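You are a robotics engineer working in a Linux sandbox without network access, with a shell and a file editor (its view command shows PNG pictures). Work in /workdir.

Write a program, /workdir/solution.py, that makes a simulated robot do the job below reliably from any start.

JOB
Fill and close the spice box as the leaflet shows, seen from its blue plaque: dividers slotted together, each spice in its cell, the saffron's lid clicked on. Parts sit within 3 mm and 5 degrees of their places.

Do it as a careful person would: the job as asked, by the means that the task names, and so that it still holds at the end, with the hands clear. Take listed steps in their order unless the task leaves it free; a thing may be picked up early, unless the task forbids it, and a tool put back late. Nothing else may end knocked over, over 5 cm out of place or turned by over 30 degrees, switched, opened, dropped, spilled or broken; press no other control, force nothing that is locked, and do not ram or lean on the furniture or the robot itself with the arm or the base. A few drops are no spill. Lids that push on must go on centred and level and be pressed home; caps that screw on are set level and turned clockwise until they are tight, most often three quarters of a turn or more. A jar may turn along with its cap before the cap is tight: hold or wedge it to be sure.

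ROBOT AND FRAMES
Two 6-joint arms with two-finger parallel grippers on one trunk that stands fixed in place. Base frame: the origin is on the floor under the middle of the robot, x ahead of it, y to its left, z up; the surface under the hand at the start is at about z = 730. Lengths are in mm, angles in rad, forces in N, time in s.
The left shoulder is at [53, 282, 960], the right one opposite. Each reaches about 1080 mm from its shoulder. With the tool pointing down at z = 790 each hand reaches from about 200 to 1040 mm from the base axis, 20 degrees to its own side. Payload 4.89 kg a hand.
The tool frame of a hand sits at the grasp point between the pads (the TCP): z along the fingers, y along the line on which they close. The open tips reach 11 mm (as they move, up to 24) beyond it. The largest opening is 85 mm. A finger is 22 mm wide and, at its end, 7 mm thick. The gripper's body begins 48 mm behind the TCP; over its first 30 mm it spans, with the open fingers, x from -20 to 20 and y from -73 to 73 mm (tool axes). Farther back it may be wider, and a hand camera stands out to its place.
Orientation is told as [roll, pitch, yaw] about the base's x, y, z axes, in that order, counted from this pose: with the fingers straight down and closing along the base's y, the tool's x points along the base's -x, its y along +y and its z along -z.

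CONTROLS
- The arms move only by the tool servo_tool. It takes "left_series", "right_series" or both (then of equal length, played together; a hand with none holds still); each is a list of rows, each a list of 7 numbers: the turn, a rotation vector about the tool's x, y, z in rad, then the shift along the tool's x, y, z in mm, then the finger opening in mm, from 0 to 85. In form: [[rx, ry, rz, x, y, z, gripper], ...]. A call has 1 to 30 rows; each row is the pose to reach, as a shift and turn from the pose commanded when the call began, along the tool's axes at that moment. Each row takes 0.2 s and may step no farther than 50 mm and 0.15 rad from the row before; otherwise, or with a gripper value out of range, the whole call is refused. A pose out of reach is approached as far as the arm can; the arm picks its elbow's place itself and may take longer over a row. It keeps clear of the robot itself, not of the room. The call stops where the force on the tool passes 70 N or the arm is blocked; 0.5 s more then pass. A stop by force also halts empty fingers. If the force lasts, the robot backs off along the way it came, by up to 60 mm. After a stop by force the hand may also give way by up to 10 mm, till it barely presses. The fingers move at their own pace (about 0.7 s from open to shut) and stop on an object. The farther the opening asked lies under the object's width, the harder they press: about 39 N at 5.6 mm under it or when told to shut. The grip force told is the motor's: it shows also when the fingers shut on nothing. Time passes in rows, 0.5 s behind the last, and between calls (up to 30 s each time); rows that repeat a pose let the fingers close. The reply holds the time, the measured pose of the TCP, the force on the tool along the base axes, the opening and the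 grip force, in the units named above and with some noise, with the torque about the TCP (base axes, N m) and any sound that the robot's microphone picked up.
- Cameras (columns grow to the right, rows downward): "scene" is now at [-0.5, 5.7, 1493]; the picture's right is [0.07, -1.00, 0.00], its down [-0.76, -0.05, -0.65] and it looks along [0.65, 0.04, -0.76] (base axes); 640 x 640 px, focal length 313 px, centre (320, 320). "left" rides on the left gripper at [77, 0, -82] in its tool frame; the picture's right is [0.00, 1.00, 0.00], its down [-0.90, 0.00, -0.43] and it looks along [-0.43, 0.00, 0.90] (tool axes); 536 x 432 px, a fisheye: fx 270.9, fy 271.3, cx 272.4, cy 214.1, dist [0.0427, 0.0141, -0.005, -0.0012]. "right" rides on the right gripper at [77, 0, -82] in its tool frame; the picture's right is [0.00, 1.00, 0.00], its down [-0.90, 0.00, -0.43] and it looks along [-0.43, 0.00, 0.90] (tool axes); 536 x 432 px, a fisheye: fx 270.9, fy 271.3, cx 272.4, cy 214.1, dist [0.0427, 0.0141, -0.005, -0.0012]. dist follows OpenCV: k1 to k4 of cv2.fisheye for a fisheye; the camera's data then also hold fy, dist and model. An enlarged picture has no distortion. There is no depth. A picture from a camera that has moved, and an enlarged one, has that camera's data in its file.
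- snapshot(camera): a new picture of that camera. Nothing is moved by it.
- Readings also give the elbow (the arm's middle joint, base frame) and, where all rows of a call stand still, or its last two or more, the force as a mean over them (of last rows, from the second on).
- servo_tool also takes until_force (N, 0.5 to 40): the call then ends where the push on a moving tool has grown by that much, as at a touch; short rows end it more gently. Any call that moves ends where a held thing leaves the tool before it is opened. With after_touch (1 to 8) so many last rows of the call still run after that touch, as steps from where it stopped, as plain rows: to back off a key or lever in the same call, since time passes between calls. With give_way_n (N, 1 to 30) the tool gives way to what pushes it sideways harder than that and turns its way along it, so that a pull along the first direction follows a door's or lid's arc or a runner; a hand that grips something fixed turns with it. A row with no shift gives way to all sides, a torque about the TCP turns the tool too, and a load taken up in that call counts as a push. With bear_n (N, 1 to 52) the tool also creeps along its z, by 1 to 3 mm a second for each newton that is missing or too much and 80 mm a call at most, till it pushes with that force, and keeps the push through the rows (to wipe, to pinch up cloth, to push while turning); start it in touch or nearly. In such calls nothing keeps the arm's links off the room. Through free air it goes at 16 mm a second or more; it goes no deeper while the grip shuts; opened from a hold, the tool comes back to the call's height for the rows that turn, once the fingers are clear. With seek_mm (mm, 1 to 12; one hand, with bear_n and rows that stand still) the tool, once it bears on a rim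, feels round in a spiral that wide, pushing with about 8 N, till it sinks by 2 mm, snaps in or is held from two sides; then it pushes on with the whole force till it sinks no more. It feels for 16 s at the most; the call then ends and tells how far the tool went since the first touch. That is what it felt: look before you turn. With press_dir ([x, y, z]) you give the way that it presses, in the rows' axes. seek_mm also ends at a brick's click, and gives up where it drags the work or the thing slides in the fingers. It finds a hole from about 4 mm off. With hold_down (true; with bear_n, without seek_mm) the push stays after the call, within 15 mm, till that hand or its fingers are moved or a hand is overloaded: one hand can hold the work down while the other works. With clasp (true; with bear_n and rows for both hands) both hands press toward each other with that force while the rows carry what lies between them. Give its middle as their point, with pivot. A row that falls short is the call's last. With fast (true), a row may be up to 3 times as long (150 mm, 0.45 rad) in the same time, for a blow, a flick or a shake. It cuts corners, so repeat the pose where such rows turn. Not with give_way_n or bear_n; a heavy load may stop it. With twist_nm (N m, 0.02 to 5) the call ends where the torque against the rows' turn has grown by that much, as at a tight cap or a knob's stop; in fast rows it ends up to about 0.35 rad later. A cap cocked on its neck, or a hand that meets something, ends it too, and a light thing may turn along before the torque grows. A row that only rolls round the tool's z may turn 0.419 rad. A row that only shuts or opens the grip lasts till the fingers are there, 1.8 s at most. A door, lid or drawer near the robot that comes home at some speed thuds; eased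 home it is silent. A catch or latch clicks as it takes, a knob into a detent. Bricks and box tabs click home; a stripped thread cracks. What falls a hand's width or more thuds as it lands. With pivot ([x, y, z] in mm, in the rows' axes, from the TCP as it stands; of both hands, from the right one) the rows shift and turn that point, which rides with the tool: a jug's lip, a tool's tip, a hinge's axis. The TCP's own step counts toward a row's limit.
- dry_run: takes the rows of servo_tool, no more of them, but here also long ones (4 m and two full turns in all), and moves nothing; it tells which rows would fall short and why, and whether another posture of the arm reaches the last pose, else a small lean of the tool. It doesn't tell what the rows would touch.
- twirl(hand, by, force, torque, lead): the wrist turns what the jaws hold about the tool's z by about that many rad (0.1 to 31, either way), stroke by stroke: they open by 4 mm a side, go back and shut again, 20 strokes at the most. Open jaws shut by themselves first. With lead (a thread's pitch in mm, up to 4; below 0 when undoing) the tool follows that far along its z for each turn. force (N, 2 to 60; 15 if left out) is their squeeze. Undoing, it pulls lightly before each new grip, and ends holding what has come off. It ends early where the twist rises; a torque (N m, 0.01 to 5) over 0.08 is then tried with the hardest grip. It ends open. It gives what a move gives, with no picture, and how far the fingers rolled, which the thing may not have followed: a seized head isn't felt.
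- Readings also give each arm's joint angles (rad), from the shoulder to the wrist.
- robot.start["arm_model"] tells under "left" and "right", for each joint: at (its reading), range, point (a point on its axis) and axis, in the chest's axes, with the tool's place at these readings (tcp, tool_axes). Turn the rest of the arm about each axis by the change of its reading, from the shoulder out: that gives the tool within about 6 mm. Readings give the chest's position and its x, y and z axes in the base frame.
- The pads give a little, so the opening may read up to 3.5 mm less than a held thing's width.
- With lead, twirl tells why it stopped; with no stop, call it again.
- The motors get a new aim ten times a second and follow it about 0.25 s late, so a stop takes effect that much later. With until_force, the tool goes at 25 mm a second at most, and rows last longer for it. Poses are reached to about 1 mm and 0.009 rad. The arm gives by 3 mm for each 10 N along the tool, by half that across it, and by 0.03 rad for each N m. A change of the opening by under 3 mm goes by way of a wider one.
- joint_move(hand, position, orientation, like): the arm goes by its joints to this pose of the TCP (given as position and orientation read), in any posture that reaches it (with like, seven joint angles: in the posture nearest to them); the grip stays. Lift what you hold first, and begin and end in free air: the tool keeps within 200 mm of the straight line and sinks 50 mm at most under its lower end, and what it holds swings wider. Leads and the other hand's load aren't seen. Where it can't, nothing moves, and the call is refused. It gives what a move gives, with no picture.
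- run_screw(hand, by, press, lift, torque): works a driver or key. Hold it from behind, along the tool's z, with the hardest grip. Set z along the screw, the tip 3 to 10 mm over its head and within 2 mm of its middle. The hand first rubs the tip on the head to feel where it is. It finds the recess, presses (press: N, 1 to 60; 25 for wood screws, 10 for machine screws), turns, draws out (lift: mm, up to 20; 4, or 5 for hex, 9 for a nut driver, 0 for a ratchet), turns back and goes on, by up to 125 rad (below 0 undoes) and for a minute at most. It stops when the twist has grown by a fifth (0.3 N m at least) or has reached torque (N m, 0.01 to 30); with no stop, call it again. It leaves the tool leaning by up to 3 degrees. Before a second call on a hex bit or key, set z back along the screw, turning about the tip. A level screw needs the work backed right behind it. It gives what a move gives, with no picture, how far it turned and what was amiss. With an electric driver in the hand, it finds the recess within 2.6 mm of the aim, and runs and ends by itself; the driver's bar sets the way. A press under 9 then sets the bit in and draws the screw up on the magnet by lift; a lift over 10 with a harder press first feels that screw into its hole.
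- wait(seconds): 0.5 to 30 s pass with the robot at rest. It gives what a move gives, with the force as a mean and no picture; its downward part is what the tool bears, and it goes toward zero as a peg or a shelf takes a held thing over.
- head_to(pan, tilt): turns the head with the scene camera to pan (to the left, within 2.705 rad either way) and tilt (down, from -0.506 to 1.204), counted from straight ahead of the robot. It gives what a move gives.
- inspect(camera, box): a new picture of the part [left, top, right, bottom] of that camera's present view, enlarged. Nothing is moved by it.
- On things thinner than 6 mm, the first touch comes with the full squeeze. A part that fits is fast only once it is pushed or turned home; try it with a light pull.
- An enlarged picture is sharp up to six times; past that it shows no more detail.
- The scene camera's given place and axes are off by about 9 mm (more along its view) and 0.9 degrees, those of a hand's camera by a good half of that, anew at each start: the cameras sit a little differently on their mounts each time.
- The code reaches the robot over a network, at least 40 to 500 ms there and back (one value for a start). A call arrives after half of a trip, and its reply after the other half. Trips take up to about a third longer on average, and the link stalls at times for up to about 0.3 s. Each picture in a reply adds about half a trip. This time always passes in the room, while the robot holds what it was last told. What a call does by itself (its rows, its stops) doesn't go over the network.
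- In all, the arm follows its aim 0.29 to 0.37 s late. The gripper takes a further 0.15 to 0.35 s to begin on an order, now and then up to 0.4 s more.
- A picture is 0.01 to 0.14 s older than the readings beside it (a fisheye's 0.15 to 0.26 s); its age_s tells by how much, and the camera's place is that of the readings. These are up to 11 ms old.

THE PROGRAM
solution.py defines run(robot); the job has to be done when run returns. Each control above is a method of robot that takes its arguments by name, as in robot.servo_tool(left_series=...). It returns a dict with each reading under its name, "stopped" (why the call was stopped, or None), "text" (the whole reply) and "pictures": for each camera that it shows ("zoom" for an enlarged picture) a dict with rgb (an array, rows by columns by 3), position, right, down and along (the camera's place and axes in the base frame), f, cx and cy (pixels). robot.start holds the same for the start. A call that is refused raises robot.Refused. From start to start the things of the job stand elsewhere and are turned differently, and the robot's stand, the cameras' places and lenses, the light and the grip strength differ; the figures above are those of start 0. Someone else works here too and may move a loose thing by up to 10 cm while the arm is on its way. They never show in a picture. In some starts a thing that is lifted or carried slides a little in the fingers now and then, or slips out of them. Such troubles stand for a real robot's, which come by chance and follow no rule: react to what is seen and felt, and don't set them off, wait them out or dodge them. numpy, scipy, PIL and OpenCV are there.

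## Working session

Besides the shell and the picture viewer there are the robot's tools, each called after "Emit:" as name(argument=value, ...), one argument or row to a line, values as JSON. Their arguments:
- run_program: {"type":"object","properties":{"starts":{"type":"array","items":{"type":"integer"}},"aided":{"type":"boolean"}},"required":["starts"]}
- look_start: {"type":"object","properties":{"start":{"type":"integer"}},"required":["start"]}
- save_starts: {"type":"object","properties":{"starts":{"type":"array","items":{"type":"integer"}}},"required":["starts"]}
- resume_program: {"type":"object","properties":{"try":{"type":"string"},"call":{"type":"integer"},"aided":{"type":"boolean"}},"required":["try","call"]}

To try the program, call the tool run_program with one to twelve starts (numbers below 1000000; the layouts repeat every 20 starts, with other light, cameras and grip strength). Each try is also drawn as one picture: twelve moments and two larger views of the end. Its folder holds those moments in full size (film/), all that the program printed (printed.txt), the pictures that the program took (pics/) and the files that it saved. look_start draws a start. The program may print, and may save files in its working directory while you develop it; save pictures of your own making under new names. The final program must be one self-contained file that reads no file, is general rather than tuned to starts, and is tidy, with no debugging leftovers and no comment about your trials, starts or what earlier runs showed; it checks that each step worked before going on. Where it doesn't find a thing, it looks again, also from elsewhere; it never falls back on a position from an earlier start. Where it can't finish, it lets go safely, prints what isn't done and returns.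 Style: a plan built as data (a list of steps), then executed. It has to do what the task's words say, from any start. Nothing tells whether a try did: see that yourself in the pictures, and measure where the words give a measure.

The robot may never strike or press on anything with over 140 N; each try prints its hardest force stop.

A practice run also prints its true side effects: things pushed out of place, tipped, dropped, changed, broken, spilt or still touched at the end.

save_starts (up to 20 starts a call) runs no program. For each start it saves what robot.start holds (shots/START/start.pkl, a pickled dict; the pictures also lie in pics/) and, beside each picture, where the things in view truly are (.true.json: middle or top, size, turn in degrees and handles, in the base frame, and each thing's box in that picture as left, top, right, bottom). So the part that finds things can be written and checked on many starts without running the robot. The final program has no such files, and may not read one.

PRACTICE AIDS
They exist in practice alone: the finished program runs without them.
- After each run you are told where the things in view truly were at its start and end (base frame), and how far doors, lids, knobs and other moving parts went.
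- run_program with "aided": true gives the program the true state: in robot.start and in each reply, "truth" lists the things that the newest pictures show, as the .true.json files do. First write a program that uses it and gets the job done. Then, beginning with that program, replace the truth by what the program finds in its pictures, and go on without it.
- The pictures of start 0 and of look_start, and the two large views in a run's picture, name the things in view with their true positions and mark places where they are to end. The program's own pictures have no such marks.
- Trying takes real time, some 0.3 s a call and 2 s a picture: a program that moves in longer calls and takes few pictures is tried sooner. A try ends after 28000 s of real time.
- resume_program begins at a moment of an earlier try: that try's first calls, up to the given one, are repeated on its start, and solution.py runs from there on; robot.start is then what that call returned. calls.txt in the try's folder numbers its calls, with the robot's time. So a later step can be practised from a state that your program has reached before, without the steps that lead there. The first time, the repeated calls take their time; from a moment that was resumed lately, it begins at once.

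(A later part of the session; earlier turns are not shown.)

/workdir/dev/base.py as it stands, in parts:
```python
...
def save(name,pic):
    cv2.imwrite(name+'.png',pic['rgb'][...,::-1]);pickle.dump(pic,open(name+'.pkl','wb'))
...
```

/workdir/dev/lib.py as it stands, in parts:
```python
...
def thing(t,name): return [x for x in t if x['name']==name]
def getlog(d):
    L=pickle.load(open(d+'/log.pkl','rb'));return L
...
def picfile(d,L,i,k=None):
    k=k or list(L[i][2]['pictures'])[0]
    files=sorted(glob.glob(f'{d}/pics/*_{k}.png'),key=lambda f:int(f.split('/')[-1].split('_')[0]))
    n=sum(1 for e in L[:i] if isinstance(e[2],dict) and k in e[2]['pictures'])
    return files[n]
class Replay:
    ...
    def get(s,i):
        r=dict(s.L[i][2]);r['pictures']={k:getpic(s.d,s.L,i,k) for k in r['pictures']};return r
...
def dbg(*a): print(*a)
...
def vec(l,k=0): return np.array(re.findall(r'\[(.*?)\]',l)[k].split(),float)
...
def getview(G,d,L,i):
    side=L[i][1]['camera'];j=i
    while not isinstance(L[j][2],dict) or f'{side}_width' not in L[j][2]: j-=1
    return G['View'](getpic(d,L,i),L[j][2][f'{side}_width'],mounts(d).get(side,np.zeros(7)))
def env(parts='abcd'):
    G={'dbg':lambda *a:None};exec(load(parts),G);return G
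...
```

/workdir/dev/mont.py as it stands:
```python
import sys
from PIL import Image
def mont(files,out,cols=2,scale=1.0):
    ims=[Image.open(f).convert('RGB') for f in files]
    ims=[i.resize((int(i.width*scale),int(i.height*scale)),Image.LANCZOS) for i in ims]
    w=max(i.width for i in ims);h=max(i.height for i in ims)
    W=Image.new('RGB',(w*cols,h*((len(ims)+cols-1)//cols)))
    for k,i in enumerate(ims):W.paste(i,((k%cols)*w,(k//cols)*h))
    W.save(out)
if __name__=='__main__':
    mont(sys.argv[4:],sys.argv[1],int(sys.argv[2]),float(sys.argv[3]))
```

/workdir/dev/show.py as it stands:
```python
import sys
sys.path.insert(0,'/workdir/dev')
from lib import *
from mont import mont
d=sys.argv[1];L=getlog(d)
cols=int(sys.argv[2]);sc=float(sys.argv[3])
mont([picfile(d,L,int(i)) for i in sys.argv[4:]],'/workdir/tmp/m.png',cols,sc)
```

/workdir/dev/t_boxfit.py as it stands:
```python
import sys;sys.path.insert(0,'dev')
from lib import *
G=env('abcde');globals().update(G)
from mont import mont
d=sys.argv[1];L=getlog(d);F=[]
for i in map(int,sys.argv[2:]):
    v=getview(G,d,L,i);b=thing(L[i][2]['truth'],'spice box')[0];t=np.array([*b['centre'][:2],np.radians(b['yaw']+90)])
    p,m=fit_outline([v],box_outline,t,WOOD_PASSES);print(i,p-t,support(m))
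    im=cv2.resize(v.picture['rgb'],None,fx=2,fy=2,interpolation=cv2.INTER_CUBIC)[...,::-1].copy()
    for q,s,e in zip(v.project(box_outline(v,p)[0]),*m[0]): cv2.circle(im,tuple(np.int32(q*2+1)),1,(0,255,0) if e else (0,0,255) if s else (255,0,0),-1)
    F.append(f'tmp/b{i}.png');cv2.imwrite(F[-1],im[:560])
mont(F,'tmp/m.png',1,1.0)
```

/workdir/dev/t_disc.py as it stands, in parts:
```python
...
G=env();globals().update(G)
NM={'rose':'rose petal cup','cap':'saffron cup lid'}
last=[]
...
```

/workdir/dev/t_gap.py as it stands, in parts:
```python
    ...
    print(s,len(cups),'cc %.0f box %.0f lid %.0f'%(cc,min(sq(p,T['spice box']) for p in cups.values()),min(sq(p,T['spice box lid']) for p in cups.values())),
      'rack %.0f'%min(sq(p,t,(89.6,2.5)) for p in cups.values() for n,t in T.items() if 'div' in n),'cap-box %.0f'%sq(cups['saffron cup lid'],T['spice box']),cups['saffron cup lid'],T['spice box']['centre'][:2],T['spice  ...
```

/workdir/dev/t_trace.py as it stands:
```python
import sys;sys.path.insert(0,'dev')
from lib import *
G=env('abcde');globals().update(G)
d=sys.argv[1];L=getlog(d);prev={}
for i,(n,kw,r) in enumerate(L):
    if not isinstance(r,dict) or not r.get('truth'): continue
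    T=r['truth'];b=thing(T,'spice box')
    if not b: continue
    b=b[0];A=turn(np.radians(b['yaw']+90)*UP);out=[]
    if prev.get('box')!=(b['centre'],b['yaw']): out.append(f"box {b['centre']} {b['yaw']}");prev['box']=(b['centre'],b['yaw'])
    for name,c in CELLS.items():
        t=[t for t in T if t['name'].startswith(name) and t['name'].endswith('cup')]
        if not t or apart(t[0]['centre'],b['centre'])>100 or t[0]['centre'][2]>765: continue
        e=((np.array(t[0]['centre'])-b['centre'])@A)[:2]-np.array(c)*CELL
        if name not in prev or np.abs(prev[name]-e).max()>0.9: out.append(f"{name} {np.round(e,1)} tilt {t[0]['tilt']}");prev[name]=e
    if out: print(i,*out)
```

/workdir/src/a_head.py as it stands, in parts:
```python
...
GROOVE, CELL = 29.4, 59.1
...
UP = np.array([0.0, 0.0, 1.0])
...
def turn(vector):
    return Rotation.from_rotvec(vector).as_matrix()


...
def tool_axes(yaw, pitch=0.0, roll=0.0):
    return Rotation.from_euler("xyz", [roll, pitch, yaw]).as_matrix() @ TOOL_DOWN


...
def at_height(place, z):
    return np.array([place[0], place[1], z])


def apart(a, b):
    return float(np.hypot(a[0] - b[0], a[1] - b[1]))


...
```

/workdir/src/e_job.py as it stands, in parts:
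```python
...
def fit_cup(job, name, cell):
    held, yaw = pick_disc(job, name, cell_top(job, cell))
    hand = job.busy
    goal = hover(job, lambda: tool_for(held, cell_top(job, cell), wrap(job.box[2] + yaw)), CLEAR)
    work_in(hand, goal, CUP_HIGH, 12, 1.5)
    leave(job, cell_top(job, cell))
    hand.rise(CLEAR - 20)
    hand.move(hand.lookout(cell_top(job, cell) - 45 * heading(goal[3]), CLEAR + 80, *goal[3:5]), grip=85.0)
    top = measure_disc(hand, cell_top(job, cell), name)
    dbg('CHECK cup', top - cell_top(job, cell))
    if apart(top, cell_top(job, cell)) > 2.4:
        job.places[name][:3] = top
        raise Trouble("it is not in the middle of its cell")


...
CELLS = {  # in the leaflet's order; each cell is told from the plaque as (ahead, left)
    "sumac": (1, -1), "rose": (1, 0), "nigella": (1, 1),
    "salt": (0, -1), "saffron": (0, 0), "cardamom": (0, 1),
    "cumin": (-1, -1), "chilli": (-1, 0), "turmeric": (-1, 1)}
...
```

```bash
cd /workdir; grep -h CPU runs/015_*/dbg.txt | tr '\n' ' '; cat > dev/t_ins.py <<'E'
import sys;sys.path.insert(0,'dev')
from lib import *
G=env('abcde');globals().update(G)
# divider insertions: number of wiggles, and the true offset of divider against groove at the first touch
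for d in sorted(glob.glob(sys.argv[1])):
    L=getlog(d);T=open(d+'/dbg.txt').read().split('\n');out=[];step=None
    print(d,[l.split('calibrate')[1][:110] for l in T if 'calibrate left' in l])
    for l in T:
        if 'STEP' in l:
            if step: print('   ',*step)
            step=[l.split('STEP fit the')[1][:11]+l[-1]] if 'divider' in l else None
        elif step and 'held' in l and 'play' not in l: step.append('held '+str(vec(l)))
        elif step and ' square' in l: step.append('box '+str(vec(l))+l.split(']')[1])
        elif step and 'depth' in l: step.append(l.split()[2][:4])
        elif step and 'TROUBLE' in l: step.append('TROUBLE')
E
python3 dev/t_ins.py 'runs/015_*'
```

```text
CPU 26 CPU 63 CPU 63 CPU 68 CPU 62 CPU 63 CPU 62 CPU 65 runs/015_start34 [' left [657.58 -8.23 0.0476 -2.680 1.704 -8.99 -0.0012 0.0051 0.0121 -0.160] (0.97, 0.96, 0.96, 0.97, 0.95, 0.9']
     far dark d0 held [1.66 1.65 3.88] TROUBLE
     far dark d1 TROUBLE
     far dark d2 TROUBLE
     far dark d3 TROUBLE
runs/015_start35 [' left [555.70 87.33 -3.006 -5.55 -1.935 13.56 0.0056 0.0053 0.0044 -0.474] (1.00, 1.00, 1.00, 1.00, 1.00, 1.00']
     far dark d0 held [1.1  0.2  4.25] box [555.71  87.29  -3.01] 0.93 30 28.7 0.54
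     near dark 0 held [-0.22  1.05  4.49] box [555.82  88.22  -3.  ] 0.96 33 0.74
     left pale 0 held [-0.43  0.47  3.27] box [555.5   88.18  -3.  ] 0.98 34 17.4 17.3 17.3 17.4 17.4 17.2 TROUBLE -2.6
     left pale 1 held [ 0.44 -0.35  3.89] box [554.55  88.1   -3.01] 0.98 34 0.68
     right pale0 held [-0.61 -0.16  4.64] box [554.71  88.71  -3.01] 0.98 34 29.0 0.84
runs/015_start36 [' left [718.89 69.08 -0.0008 -2.768 3.929 2.570 0.0091 -0.0010 0.0048 -0.479] (0.97, 0.97, 0.98, 0.98, 1.00, 0.']
     far dark d0 held [-1.15 -0.03  3.38] box [719.22  69.24   0.  ] 0.95 32 28.9 0.74
     near dark 0 held [ 0.53 -1.37  3.81] box [717.93  69.17   0.  ] 0.97 34 0.62
     left pale 0 held [-0.8  -0.22  4.71] box [718.06  69.12   0.  ] 0.97 22 1.07
     right pale0 held [ 0.43 -0.38  2.82] box [718.23  69.04   0.  ] 0.97 22 29.4 1.11
runs/015_start37 [' left [670.93 195.92 0.0263 0.449 -0.0299 0.727 0.0078 0.0076 0.0025 -0.101] (0.99, 0.97, 0.98, 0.98, 0.93, 0.']
     far dark d0 held [ 0.85 -0.52  3.8 ] box [671.37 196.06   0.03] 0.94 31 3.31
     near dark 0 held [ 0.52 -0.57  3.92] TROUBLE
     near dark 1 held [ 0.1  -0.37  4.81] box [671.35 196.08   0.03] 0.94 31 0.60
     left pale 0 held [0.3  0.39 4.16] box [670.89 196.06   0.03] 0.91 22 1.18
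     right pale0 held [-0.02  0.1   3.42] box [670.9  196.17   0.03] 0.91 22 1.32
runs/015_start38 [' left [655.26 127.63 1.431 2.340 -1.176 -0.170 -0.0029 -0.0072 0.0011 -0.257] (1.00, 1.00, 1.00, 1.00, 1.00, 1']
     far dark d0 held [ 0.66 -0.81  4.03] box [655.35 127.93   1.43] 0.99 35 1.11
     near dark 0 held [-0.22 -0.15  4.05] box [655.07 128.02   1.43] 1.00 36 15.4 15.3 15.1 14.5 14.1 14.0 TROUBLE -2.5
     near dark 1 held [1.   0.11 4.22] box [655.02 128.45   1.43] 0.99 35 0.94
     left pale 0 held [-0.51  0.38  2.7 ] box [653.81 128.16   1.43] 1.00 22 28.6 18.6 17.9 17.9 17.9 17.9 TROUBLE -2.9
     left pale 1 held [ 0.57 -0.    5.09] box [654.4  126.76   1.43] 1.00 22 1.10
     right pale0 held [0.47 0.48 3.41] box [653.69 126.49   1.43] 1.00 22 17.5 17.3 17.2 17.2 17.2 17.2 TROUBLE -2.6
     right pale1 held [-1.5  -0.9   4.11] box [653.01 125.57   1.44] 1.00 22 1.05
runs/015_start39 [' left [720.95 52.86 0.0181 2.475 -2.033 -11.30 -0.0044 0.0068 0.0013 0.519] (1.00, 0.98, 1.00, 1.00, 1.00, 0.9']
     far dark d0 held [-1.1   0.61  3.21] box [721.12  53.18   0.02] 1.00 36 0.41
     near dark 0 held [ 2.17 -0.19  3.5 ] box [721.18  53.56   0.02] 0.99 36 29.5 29.5 0.67
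     left pale 0 held [-0.26 -1.23  3.84] box [722.15  53.39   0.01] 1.00 22 28.4 0.78
     right pale0 held [0.83 1.22 3.61] box [722.71  53.52   0.01] 1.00 22 1.31
runs/015_start42 [' left [509.27 26.40 -0.509 -2.003 -3.060 1.179 -0.0005 0.0006 -0.0023 -0.662] (1.00, 1.00, 1.00, 1.00, 1.00, 1']
     far dark d0 held [0.1  0.87 3.89] box [509.31  26.52  -0.51] 0.98 34 0.75
     near dark 0 held [-0.12  1.06  4.41] box [509.14  26.54  -0.51] 1.00 36 0.53
     left pale 0 held [-0.53  0.35  3.56] box [509.18  26.27  -0.51] 1.00 22 0.85
     right pale0 held [0.92 0.43 2.96] box [509.51  26.35  -0.51] 0.99 22 1.36
runs/015_start43 [' left [573.38 -26.76 -0.0335 -0.480 4.38 -2.592 0.0029 -0.0002 -0.0002 -0.331] (1.00, 0.99, 1.00, 0.98, 1.00, ']
     far dark d0 held [0.08 0.71 3.15] box [573.49 -26.59  -0.03] 0.97 34 0.71
     near dark 0 held [-0.21  0.08  3.42] box [573.21 -26.77  -0.03] 0.97 34 2.85
     left pale 0 held [ 0.51 -2.08  3.56] box [577.97 -27.12  -0.03] 0.84 10 29.9 28.8 27.8 26.5 25.1 23.2 TROUBLE 3.54
     left pale 1 held [ 0.23 -0.2   4.58] TROUBLE
     left pale 2 held [-0.08 -1.4   4.4 ] box [574.64 -28.48  -0.03] 1.00 22 1.36
     right pale0 held [0.31 0.71 5.37] box [574.56 -28.92  -0.03] 1.00 22 1.21
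```

```bash
cd /workdir && cat > dev/t_seg.py <<'E'
import sys;sys.path.insert(0,'dev')
from lib import *
G=env('abcde');globals().update(G)
d=sys.argv[1];L=getlog(d);a,b=int(sys.argv[2]),int(sys.argv[3]);key=sys.argv[4] if len(sys.argv)>4 else None
for i in range(a,b+1):
    n,kw,r=L[i]
    if n=='servo_tool':
        s=[k for k in kw if k.endswith('series')][0];h=s[:-7];o={k:v for k,v in kw.items() if k!=s};A=tool_axes(*r[h+'_orientation'][::-1])
        print(i,h[0],len(kw[s]),*[f'{k[:4]}{v}' for k,v in o.items()],'STOP' if r['stopped'] else '',r[h+'_position'],np.round(r[h+'_orientation'],3).tolist(),'F',np.round(r[h+'_contact_force']@A,1),'T',r[h+'_wrist_torque']@A,r[h+'_width'],r.get('heard') or '',round(r[h+'_gripper_force']))
    if key and r.get('truth'):
        p=np.array(L[i][2].get('left_position',[0,0,0]))
        print('   ',i,[(t['centre'],t['yaw'],t['tilt']) for t in r['truth'] if key in t['name']])
E
grep -n "depth" runs/015_start38/dbg.txt | sed -n '2p;10p' | cut -c1-60;  grep "depth" runs/015_start35/dbg.txt | sed -n '4p' | cut -c1-60; python3 dev/t_seg.py runs/015_start38 72 86; grep -E "STEP.*near dark divider 1" -A6 runs/015_start38/dbg.txt | cut -c1-140
```

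```text
85:#84 depth 15.45 off [-0.995 0.117 15.45 0.0005 0.0070 -0.
153:#138 depth 28.60 off [0.508 -0.612 28.60 -0.0004 0.0050 
#114 depth 17.42 off [-0.265 0.482 17.42 -0.0067 0.0060 -0.0
72 l 7  [512.7, 401.1, 799.4] [0.003, 0.002, -1.487] F [ 0.4 -0.4  0.4] T [-0.02 -0.03 -0.02] 17.8  0
73 l 3  [511.6, 402.0, 798.2] [-0.005, 0.0, -1.496] F [-0.5  0.6 -0.5] T [0.02 0.   0.03] 17.8  0
74 l 8 unti4  [511.8, 402.0, 769.0] [-0.005, 0.002, -1.496] F [ 0.4  0.8 -0.3] T [ 0.02 -0.02 -0.02] 17.8  0
75 l 5  [511.7, 402.0, 768.9] [-0.005, 0.002, -1.496] F [-0.8  0.7  0.5] T [ 0.02  0.03 -0.01] 4.8  28
76 l 7  [510.1, 402.3, 838.8] [-0.005, 0.002, -1.496] F [ 0.1 -0.7  0. ] T [0.04 0.02 0.02] 4.8  28
77 l 18  [654.8, 127.6, 839.0] [-0.009, 0.0, -0.145] F [ 1.   0.2 -0.4] T [-0.01  0.03  0.02] 4.8  28
79 l 4  [650.0, 98.3, 837.9] [-0.009, 0.0, -0.145] F [-0.   0.6 -0.2] T [ 0.    0.02 -0.  ] 4.8  28
80 l 7  [650.5, 97.9, 810.6] [-0.009, 0.0, -0.145] F [-0.3 -0.7  0.2] T [-0.01 -0.01  0.  ] 4.8  28
81 l 3  [650.6, 99.2, 809.6] [0.0, 0.002, -0.145] F [-0.   0.5  0.7] T [ 0.01 -0.   -0.01] 4.8  28
82 l 3  [649.5, 99.0, 809.4] [0.0, 0.002, -0.145] F [ 0.7 -0.   0.3] T [-0.01  0.02 -0.03] 4.8  28
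83 l 14 unti3  [649.6, 98.8, 797.0] [0.0, 0.007, -0.145] F [-1.7  0.6 -2.8] T [-0.02  0.18 -0.  ] 4.8  28
84 l 11 unti4 STOP [648.8, 99.0, 785.5] [-0.009, 0.009, -0.145] F [-0.8 -0.4 -0.1] T [-0.01  0.02  0.02] 4.8  29
85 l 14 bear3  [648.8, 99.1, 785.4] [-0.007, 0.005, -0.146] F [-0.7  0.1 -2.5] T [0.01 0.15 0.02] 4.8  28
86 l 14 bear3  [648.8, 98.9, 785.2] [-0.005, 0.005, -0.143] F [-0.4 -0.7 -3. ] T [0.01 0.04 0.05] 4.8  28
#100 STEP fit the near dark divider 1
#101    play left 4 {} None [512.52 401.48 879.80 -1.495 0.0020 0.0000] [0.100 0.300 -0.400] 39.90 
#102    divider fit [512.37 402.37 765.88 -1.494 4.69] 0.99 3.98 0.88 -0.75
#103    play left 4 {} None [511.59 402.49 860.19 -1.495 0.0020 0.0000] [-0.600 0.200 0.300] 39.90 
#104    divider fit [512.41 402.11 765.88 -1.493 4.67] 0.98 3.95 0.90 -0.75
#105    play left 7 {} None [512.18 401.60 799.29 -1.495 0.0020 0.0000] [0.500 0.0000 -0.200] 18.00 
#106    play left 8 {'until_force': 4} None [512.48 401.10 770.19 -1.495 0.0040 0.0000] [0.200 0.300 -0.300] 18.00 
```

```bash
cd /workdir && grep "square .577.97" runs/015_start43/dbg.txt; i=$(grep "square .577.97" runs/015_start43/dbg.txt | cut -d' ' -f1 | tr -d '#'); python3 dev/t_boxfit.py runs/015_start43 $i; python3 - <<'E'
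import sys;sys.path.insert(0,'/workdir/dev')
from lib import *
for d in sorted(glob.glob('runs/01[1-5]_*')):
    L=getlog(d);g=[r['left_gripper_force'] for n,k,r in L if isinstance(r,dict) and 'left_width' in r and 3<r['left_width']<6]
    if g: print(d[-7:],round(np.median(g)),end='; ')
E
```

```text
#103    square [577.97 -27.12 -0.0327] 0.84 10
103 [ 3.96 -0.13  0.  ] 0.8421052631578947
_start0 36; start21 26; start22 36; start23 37; start24 32; start25 35; start26 39; start27 31; start28 33; start29 27; start33 33; start34 9; start35 18; start36 38; start37 34; start38 28; start39 27; start42 20; start43 34; 
```

View /workdir/tmp/m.png

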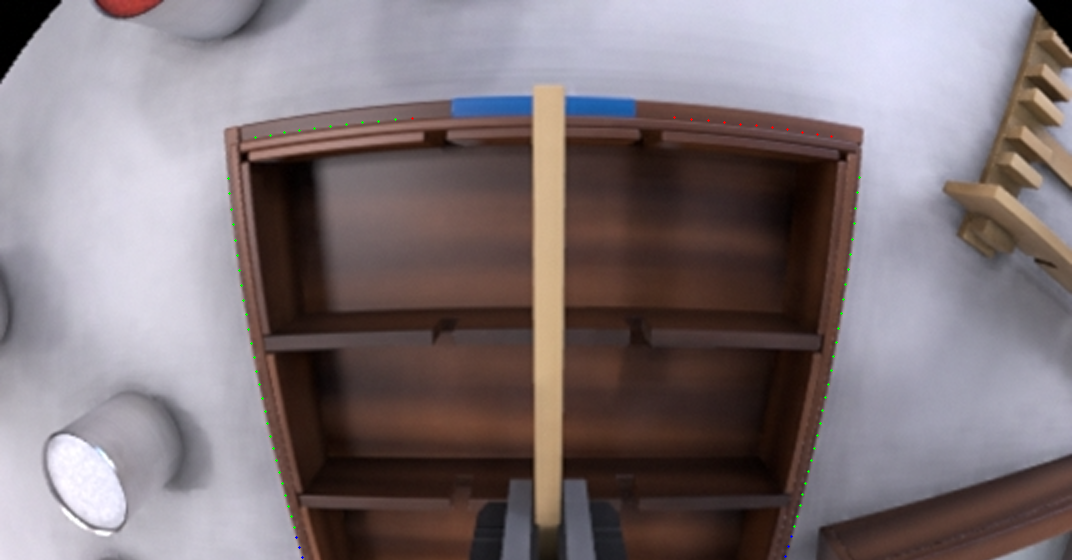

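```bash
cd /workdir && cat > dev/t_cups.py <<'E'
import sys;sys.path.insert(0,'dev')
from lib import *
G=env('abcde');globals().update(G)
NM={'rose':'rose petal cup','cap':'saffron cup lid'}
for d in sorted(glob.glob(sys.argv[1])):
    L=getlog(d);T=open(d+'/dbg.txt').read().split('\n');R={'left':[],'right':[]};E={'left':[],'right':[]};S=[];name=None
    for l in T:
        if ' pick ' in l: name=l.split()[2]
        if ' centre ' in l:
            i=int(l.split()[0][1:]);p=vec(l)+vec(l,1);side=L[i][1]['camera'];v=getview(G,d,L,i)
            t=min([t for t in L[i][2]['truth'] if 'cup' in t['name']],key=lambda t:apart(t['centre'],p))
            sc=float(l.split()[-1]);S.append((sc,t['name'][:3]+t['name'][-3:],i))
            if apart(t['centre'],p)<6 and 'lid' not in t['name']: R[side].append(((at_height(t['centre'],0)-at_height(p,0))@v.tool_axes)[:2])
        if 'CHECK cup' in l:
            i=int(l.split()[0][1:]);tr=L[i][2]['truth'];b=thing(tr,'spice box')[0];t=thing(tr,NM.get(name,name+' cup'))[0]
            # true offset from its cell, using the measured yaw of the box
            yaw=[vec(k)[2] for k in T[:T.index(l)] if ' square' in k][-1]
            e=at_height(t['centre'],0)-at_height(b['centre'],0)-turn(yaw*UP)@[*(np.array(CELLS[name])*CELL),0]
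            E[L[i][1]['camera']].append((np.linalg.norm(e),np.linalg.norm(vec(l))))
    print(d[-7:],*[f"{s[0]}: sight {np.mean(r,0).round(1)}±{np.std(r,0).round(1)} true/seen "+' '.join(f'{a:.1f}/{b:.1f}' for a,b in E[s]) for s,r in R.items() if r],sep='\n   ');print('   low',sorted(S)[:3])
E
python3 dev/t_cups.py 'runs/015_*'; grep -h "CHECK cap\|CHECK lid\|CHECK cell.*False" runs/015_*/dbg.txt | cut -c1-90
```

```text
start34
   low []
start35
   l: sight [ 0.2 -1.6]±[0. 0.] true/seen 
   r: sight [ 1.3 -1.3]±[0.7 0.4] true/seen 1.4/1.9 1.3/0.7 0.5/0.4 0.4/0.6 1.0/0.8 1.0/0.1 1.9/0.9 2.7/2.2 0.9/0.8
   low [(0.8, 'saflid', 431), (0.86, 'salcup', 283), (0.89, 'roscup', 235)]
start36
   l: sight [-0.1  0.6]±[0.3 0.5] true/seen 1.9/1.5 0.1/0.8 0.1/1.0
   r: sight [-0.6  0.2]±[0.4 0.5] true/seen 0.9/0.9 1.4/1.4 2.3/2.4 1.3/0.7 2.9/2.2 0.9/2.1 0.7/0.9
   low [(0.88, 'roscup', 205), (0.89, 'cumcup', 362), (0.89, 'salcup', 255)]
start37
   l: sight [0.9 0.1]±[0.4 0.3] true/seen 1.0/1.0 0.6/0.4 1.2/1.0 1.1/1.0 0.6/0.4 1.0/0.8 1.4/1.2
   r: sight [0.9 0.2]±[0.2 0.4] true/seen 0.8/1.6 1.0/1.6
   low [(0.04, 'sumcup', 175), (0.87, 'salcup', 271), (0.89, 'roscup', 218)]
start38
   r: sight [1.3 0.5]±[0.7 0.4] true/seen 1.9/0.9 0.9/0.8 1.4/1.7 1.8/1.2 1.0/0.7 0.5/0.5 0.9/1.1 1.3/1.2 0.6/0.9
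   low [(0.89, 'chicup', 446), (0.9, 'roscup', 296), (0.91, 'cumcup', 421)]
start39
   r: sight [ 2.1 -1.7]±[0.7 0.5] true/seen 1.1/0.6 1.1/1.4 1.3/0.8 1.1/0.2 1.4/0.8 0.9/0.2 0.1/0.4
   low [(0.0, 'chicup', 358), (0.89, 'safcup', 281), (0.9, 'chicup', 375)]
start42
   l: sight [ 0.4 -0.5]±[0.5 0.3] true/seen 
   r: sight [ 1.1 -1. ]±[0.4 0.4] true/seen 1.3/1.0 0.4/0.3 2.4/2.3 0.4/0.8 1.0/1.1 1.8/0.8 1.6/2.0 0.9/0.8 0.5/0.5
   low [(0.78, 'saflid', 384), (0.89, 'nigcup', 214), (0.89, 'roscup', 191)]
start43
   r: sight [-0.3 -0.8]±[0.4 0.6] true/seen 0.7/0.8 0.7/0.4 1.6/1.2 1.2/0.5 1.0/1.7 1.3/0.9 1.6/1.4 1.2/1.4 2.0/2.1
   low [(0.02, 'safcup', 316), (0.87, 'roscup', 239), (0.89, 'salcup', 291)]
#460 CHECK cap 1.10 True [-0.400 2.900 3.000]
#496 CHECK lid -0.01 [-0.0744 0.566 -0.849 -0.0018]
#467 CHECK cap 2.89 True [2.000 1.100 3.000]
#502 CHECK lid 0.35 [-0.324 -0.969 -0.962 -0.0007]
#491 CHECK cap 0.68 True [-0.700 0.800 3.000]
#524 CHECK lid -0.42 [0.369 -0.790 -1.027 -0.0022]
#523 CHECK cap 0.65 True [-1.000 1.100 3.000]
#559 CHECK lid -0.17 [-0.470 -0.370 -0.630 0.0030]
#412 CHECK cap 1.05 True [-1.600 0.800 3.000]
#415 CHECK cell cumin False [8.75 8.65 9.81]
#446 CHECK lid -0.13 [-0.593 0.231 -1.034 -0.0015]
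#492 CHECK cap 0.69 True [0.800 0.200 3.000]
#528 CHECK lid -0.13 [0.174 0.432 -0.783 0.0006]
```

```bash
cd /workdir && for s in 35 36 42 43; do awk '/ pick /{p=$0} /held /&&!/play/{h=$0} /depth/{d=$0} /CHECK cup/{split($0,a,/[][]/);split(a[2],v," "); if (v[1]^2+v[2]^2>3.2) {sub(/\[.*\]/,"",p); print p" | "h; print "    "d" "$0}}' runs/015_start$s/dbg.txt; done | cut -c1-150; awk '/STEP click/,/STEP check/' runs/015_start36/dbg.txt | tail -22 | cut -c1-150; python3 dev/t_trace.py runs/015_start36 | grep saffron
```

```text
#207 pick sumac  right 0.00 -0.65 0.00 | #215 held sumac [1.061 -0.180 7.19]
    #224 depth -0.16 off [0.211 0.791 -0.161 0.0032 -0.0020 0.0000] #229 CHECK cup [-0.200 1.900 0.0000]
#376 pick chilli  right 0.00 -0.65 0.00 | #384 held chilli [0.248 0.768 10.04]
    #393 depth -0.10 off [0.277 0.420 -0.100 0.0035 -0.0050 0.0000] #398 CHECK cup [0.1000 2.200 0.0000]
#306 pick cardamom  right 0.00 -0.78 0.00 | #314 held cardamom [-0.265 -1.226 6.81]
    #324 depth 0.36 off [0.894 1.037 0.362 0.0007 -0.0030 0.0060] #329 CHECK cup [1.000 2.200 0.0000]
#359 pick cumin  right -0.50 -0.78 0.00 | #367 held cumin [0.931 0.575 8.39]
    #377 depth 0.02 off [2.360 -0.607 0.0190 -0.0083 0.0000 -0.0000] #382 CHECK cup [2.200 0.1000 0.0000]
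#384 pick chilli  right 0.00 -0.78 0.00 | #393 held chilli [-0.0303 0.698 8.26]
    #401 depth 0.08 off [-0.957 0.289 0.0814 -0.0043 0.0000 -0.0030] #406 CHECK cup [-2.000 0.700 0.0000]
#211 pick nigella  right -0.80 0.28 0.00 | #219 held nigella [-0.891 -0.984 8.52]
    #229 depth 4.36 off [-1.102 0.0471 4.36 -0.0018 -0.0020 0.0000] #234 CHECK cup [-2.300 0.1000 0.0000]
#309 pick cumin  right 0.00 0.28 0.00 | #317 held cumin [-0.365 -0.0888 8.48]
    #325 depth 6.60 off [-0.724 0.391 6.60 -0.0006 -0.0040 0.0020] #330 CHECK cup [-2.000 0.400 0.0000]
#435 pick turmeric  right 0.00 0.76 0.00 | #443 held turmeric [-1.287 0.541 8.41]
    #452 depth 6.46 off [-1.505 0.802 6.46 0.0029 -0.0000 0.0040] #457 CHECK cup [-1.700 1.300 0.0000]
#447    square [717.35 69.75 0.0047] 0.77 35
#448    play right 8 {} None [759.40 25.35 858.11 -0.779 -0.0010 0.0000] [-0.200 0.100 -0.400] 53.80 
#449    centre [717.35 69.75 783.00] [0.700 1.000 0.0000] 0.98
#451    play right 7 {} None [715.90 71.74 857.46 -0.779 -0.0010 0.0000] [-0.500 0.600 -0.200] 53.80 
#452    play right 8 {} None [715.40 71.54 816.26 -0.779 -0.0010 0.0000] [0.200 0.600 0.300] 53.80 
#453    play right 3 {} None [716.30 71.54 814.46 -0.770 -0.0010 0.0000] [0.100 0.300 1.300] 53.80 
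#454    play right 14 {'until_force': 3} None [716.90 72.34 801.36 -0.770 -0.0010 0.0000] [0.900 0.500 1.000] 53.80 
#455    play right 12 {'until_force': 4} stopped in row 7  touch [717.00 72.74 798.06 -0.770 -0.0010 0.0000] [-0.200 0.800 0.700] 53.80 
#455 depth 1.20 off [0.0712 0.889 1.204 0.0047 -0.0010 0.0000]
#456    play right 9 {'until_force': 12} None [717.50 71.94 797.76 -0.770 -0.0030 0.0020] [-0.700 -0.600 12.20] 53.80 
#457    play right 5 {} None [717.60 72.24 797.26 -0.770 -0.0010 0.0000] [-0.800 -0.300 0.300] 65.40 (heard: snap)
#458    play right 4 {} None [716.40 71.84 832.56 -0.770 -0.0010 0.0000] [0.100 -0.100 0.0000] 65.40 
#459    play right 1 {} None [716.50 71.34 840.76 -0.770 -0.0010 0.0000] [0.200 -0.300 0.400] 65.40 
#460    play right 4 {} None [718.50 69.74 839.76 -0.778 -0.0020 0.0000] [-0.400 -0.100 0.400] 85.30 
#461    centre [718.05 70.75 786.00] [1.300 0.1000 0.0000] 0.96
#463    play right 4 {} None [718.34 69.63 826.89 -0.778 -0.0020 0.0000] [-0.800 -0.200 -0.400] 85.30 
#464    play right 5 {} None [718.34 69.73 826.89 -0.778 -0.0020 0.0000] [-1.000 0.0000 -1.300] 0.00 
#465    play right 24 {'until_force': 3} stopped in row 17 touch [719.74 70.43 812.99 -0.778 -0.0020 0.0000] [0.0000 -0.100 1.000] 0.00 
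#466    play right 11 {'until_force': 17} stopped in row 11 touch [720.64 71.13 813.09 -0.778 -0.0020 -0.0020] [-0.800 -1.400 1.600] 0.00 
#467    play right 1 {} None [720.64 70.13 825.59 -0.778 -0.0020 0.0000] [-0.900 -0.800 0.500] 0.00 
#467 CHECK cap 2.89 True [2.000 1.100 3.000]
#467 STEP check the cells 0
298 saffron [1. 1.] tilt 0
455 saffron [2. 1.] tilt 0
466 saffron [3. 2.] tilt 0
```

```bash
cd /workdir && awk '/STEP put the chilli in its cell 1/,/STEP put the chilli in its cell 2/' runs/015_start39/dbg.txt | tail -14 | cut -c1-150; python3 dev/t_seg.py runs/015_start34 50 58 'dark div' | cut -c1-170; python3 dev/show.py runs/015_start39 2 1.0 376; cp tmp/m.png tmp/a.png; python3 dev/show.py runs/015_start34 1 1.0 58;  python3 dev/mont.py tmp/m.png 2 1.0 tmp/m.png tmp/a.png; python3 -c "
from PIL import Image
i=Image.open('/workdir/tmp/m.png');i.crop((0,0,1608,i.height)).save('/workdir/tmp/m.png')"
```

```text
#371    play right 12 {} None [971.17 -297.24 956.62 0.0000 -0.197 0.0020] [0.100 -0.300 -0.400] 85.40 
#372    disc [985.99 -290.51 776.00 24.09] (0.92)
#372 pick chilli [985.99 -290.51 776.00] right 0.00 -0.77 -0.20
#373    play right 5 {} None [985.88 -292.94 861.71 0.0000 -0.197 0.0020] [0.200 0.100 -0.200] 85.40 
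#374    play right 4 {} None [984.58 -292.34 831.61 0.0000 -0.197 0.0040] [0.100 -1.400 0.500] 85.40 
#375    centre [985.99 -290.51 776.00] [1.000 0.700 0.0000] 0.90
#377    play right 7 {} None [982.88 -292.44 806.24 0.0000 -0.197 0.0040] [-0.400 1.000 0.0000] 61.10 
#378    play right 3 {} None [982.08 -289.64 805.54 0.0020 -0.206 -0.0050] [0.300 0.400 0.500] 61.10 
#379    play right 3 {} None [982.88 -289.54 805.34 0.0000 -0.197 0.0040] [-0.100 0.0000 -0.700] 61.10 
#380    play right 5 {'until_force': 4} stopped in row 4  touch [983.28 -289.54 800.14 0.0000 -0.197 0.0040] [-1.200 -0.500 -0.800] 61.10 
#380 TROUBLE the fingers met something
#381    play right 5 {} None [983.18 -289.54 800.34 0.0000 -0.197 0.0040] [-0.600 -0.700 0.600] 72.30 
#382    play right 6 {} None [982.38 -288.34 880.24 0.0000 -0.197 0.0040] [-0.600 -0.100 0.100] 72.30 
#382 STEP put the chilli in its cell 2
50 l 8 unti4  [602.6, 204.5, 769.1] [0.0, 0.0, -1.508] F [ 0.3  0.5 -0.1] T [-0.01  0.02  0.01] 17.4  0
    50 [([604.0, 207.0, 750.0], -86.0, 0), ([634.0, 209.0, 750.0], -86.0, 0)]
51 l 5  [602.6, 204.6, 769.2] [0.0, 0.0, -1.506] F [-0.3  0.7  0.4] T [-0.01 -0.01 -0.04] 4.5  19
    51 [([603.0, 207.0, 750.0], -86.0, 0), ([633.0, 209.0, 750.0], -86.0, 0)]
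52 l 7  [601.8, 205.7, 838.0] [0.0, 0.0, -1.508] F [ 0.4  0.8 -0.9] T [ 0.03 -0.02  0.  ] 5.5  0
    52 [([615.0, 209.0, 747.0], -86.0, 90), ([633.0, 209.0, 750.0], -86.0, 4)]
53 l 14 STOP [602.1, 205.4, 837.8] [0.0, 0.0, -1.508] F [ 0.3 -0.7  0. ] T [-0.01 -0.03 -0.01] 0.0  17
    53 [([615.0, 209.0, 747.0], -86.0, 90), ([633.0, 209.0, 750.0], -86.0, 1)]
54 l 5  [602.1, 205.5, 837.9] [0.0, 0.0, -1.508] F [0.4 0.4 0. ] T [ 0.03  0.03 -0.01] 10.9  0
    54 [([615.0, 209.0, 747.0], -86.0, 90), ([633.0, 209.0, 750.0], -86.0, 1)]
55 l 4  [600.9, 205.8, 880.1] [0.0, 0.0, -1.508] F [-0.1  0.6 -0.2] T [-0.03 -0.03  0.01] 10.9  0
    55 [([615.0, 209.0, 747.0], -86.0, 90), ([633.0, 209.0, 750.0], -86.0, 1)]
56 l 4  [602.8, 206.8, 879.5] [0.0, 0.0, -1.499] F [ 0.9 -0.4  0.1] T [-0.01 -0.02  0.  ] 40.2  0
    56 [([615.0, 209.0, 747.0], -86.0, 90), ([633.0, 209.0, 750.0], -86.0, 1)]
    57 [([615.0, 209.0, 747.0], -86.0, 90), ([633.0, 209.0, 750.0], -86.0, 1)]
58 l 4  [603.7, 218.9, 879.0] [0.0, 0.0, -1.466] F [ 0.1 -1.1  0.4] T [-0.01  0.01 -0.01] 40.2  0
    58 [([615.0, 209.0, 747.0], -86.0, 90), ([633.0, 209.0, 750.0], -86.0, 1)]Traceback (most recent call last):
  File "/workdir/dev/show.py", line 7, in <module>
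    mont([picfile(d,L,int(i)) for i in sys.argv[4:]],'/workdir/tmp/m.png',cols,sc)
          ~~~~~~~^^^^^^^^^^^^
  File "/workdir/dev/lib.py", line 12, in picfile
    k=k or list(L[i][2]['pictures'])[0]
           ~~~~~~~~~~~~~~~~~~~~~~~~~^^^
IndexError: list index out of range
```

```bash
cd /workdir && python3 - <<'E'
import sys;sys.path.insert(0,'dev')
from lib import *
from mont import mont
a='runs/015_start39';b='runs/015_start34';La=getlog(a);Lb=getlog(b)
mont([picfile(a,La,372),picfile(a,La,376),picfile(b,Lb,57)],'tmp/m.png',3,0.9)
E
```

```text
(no output)
```

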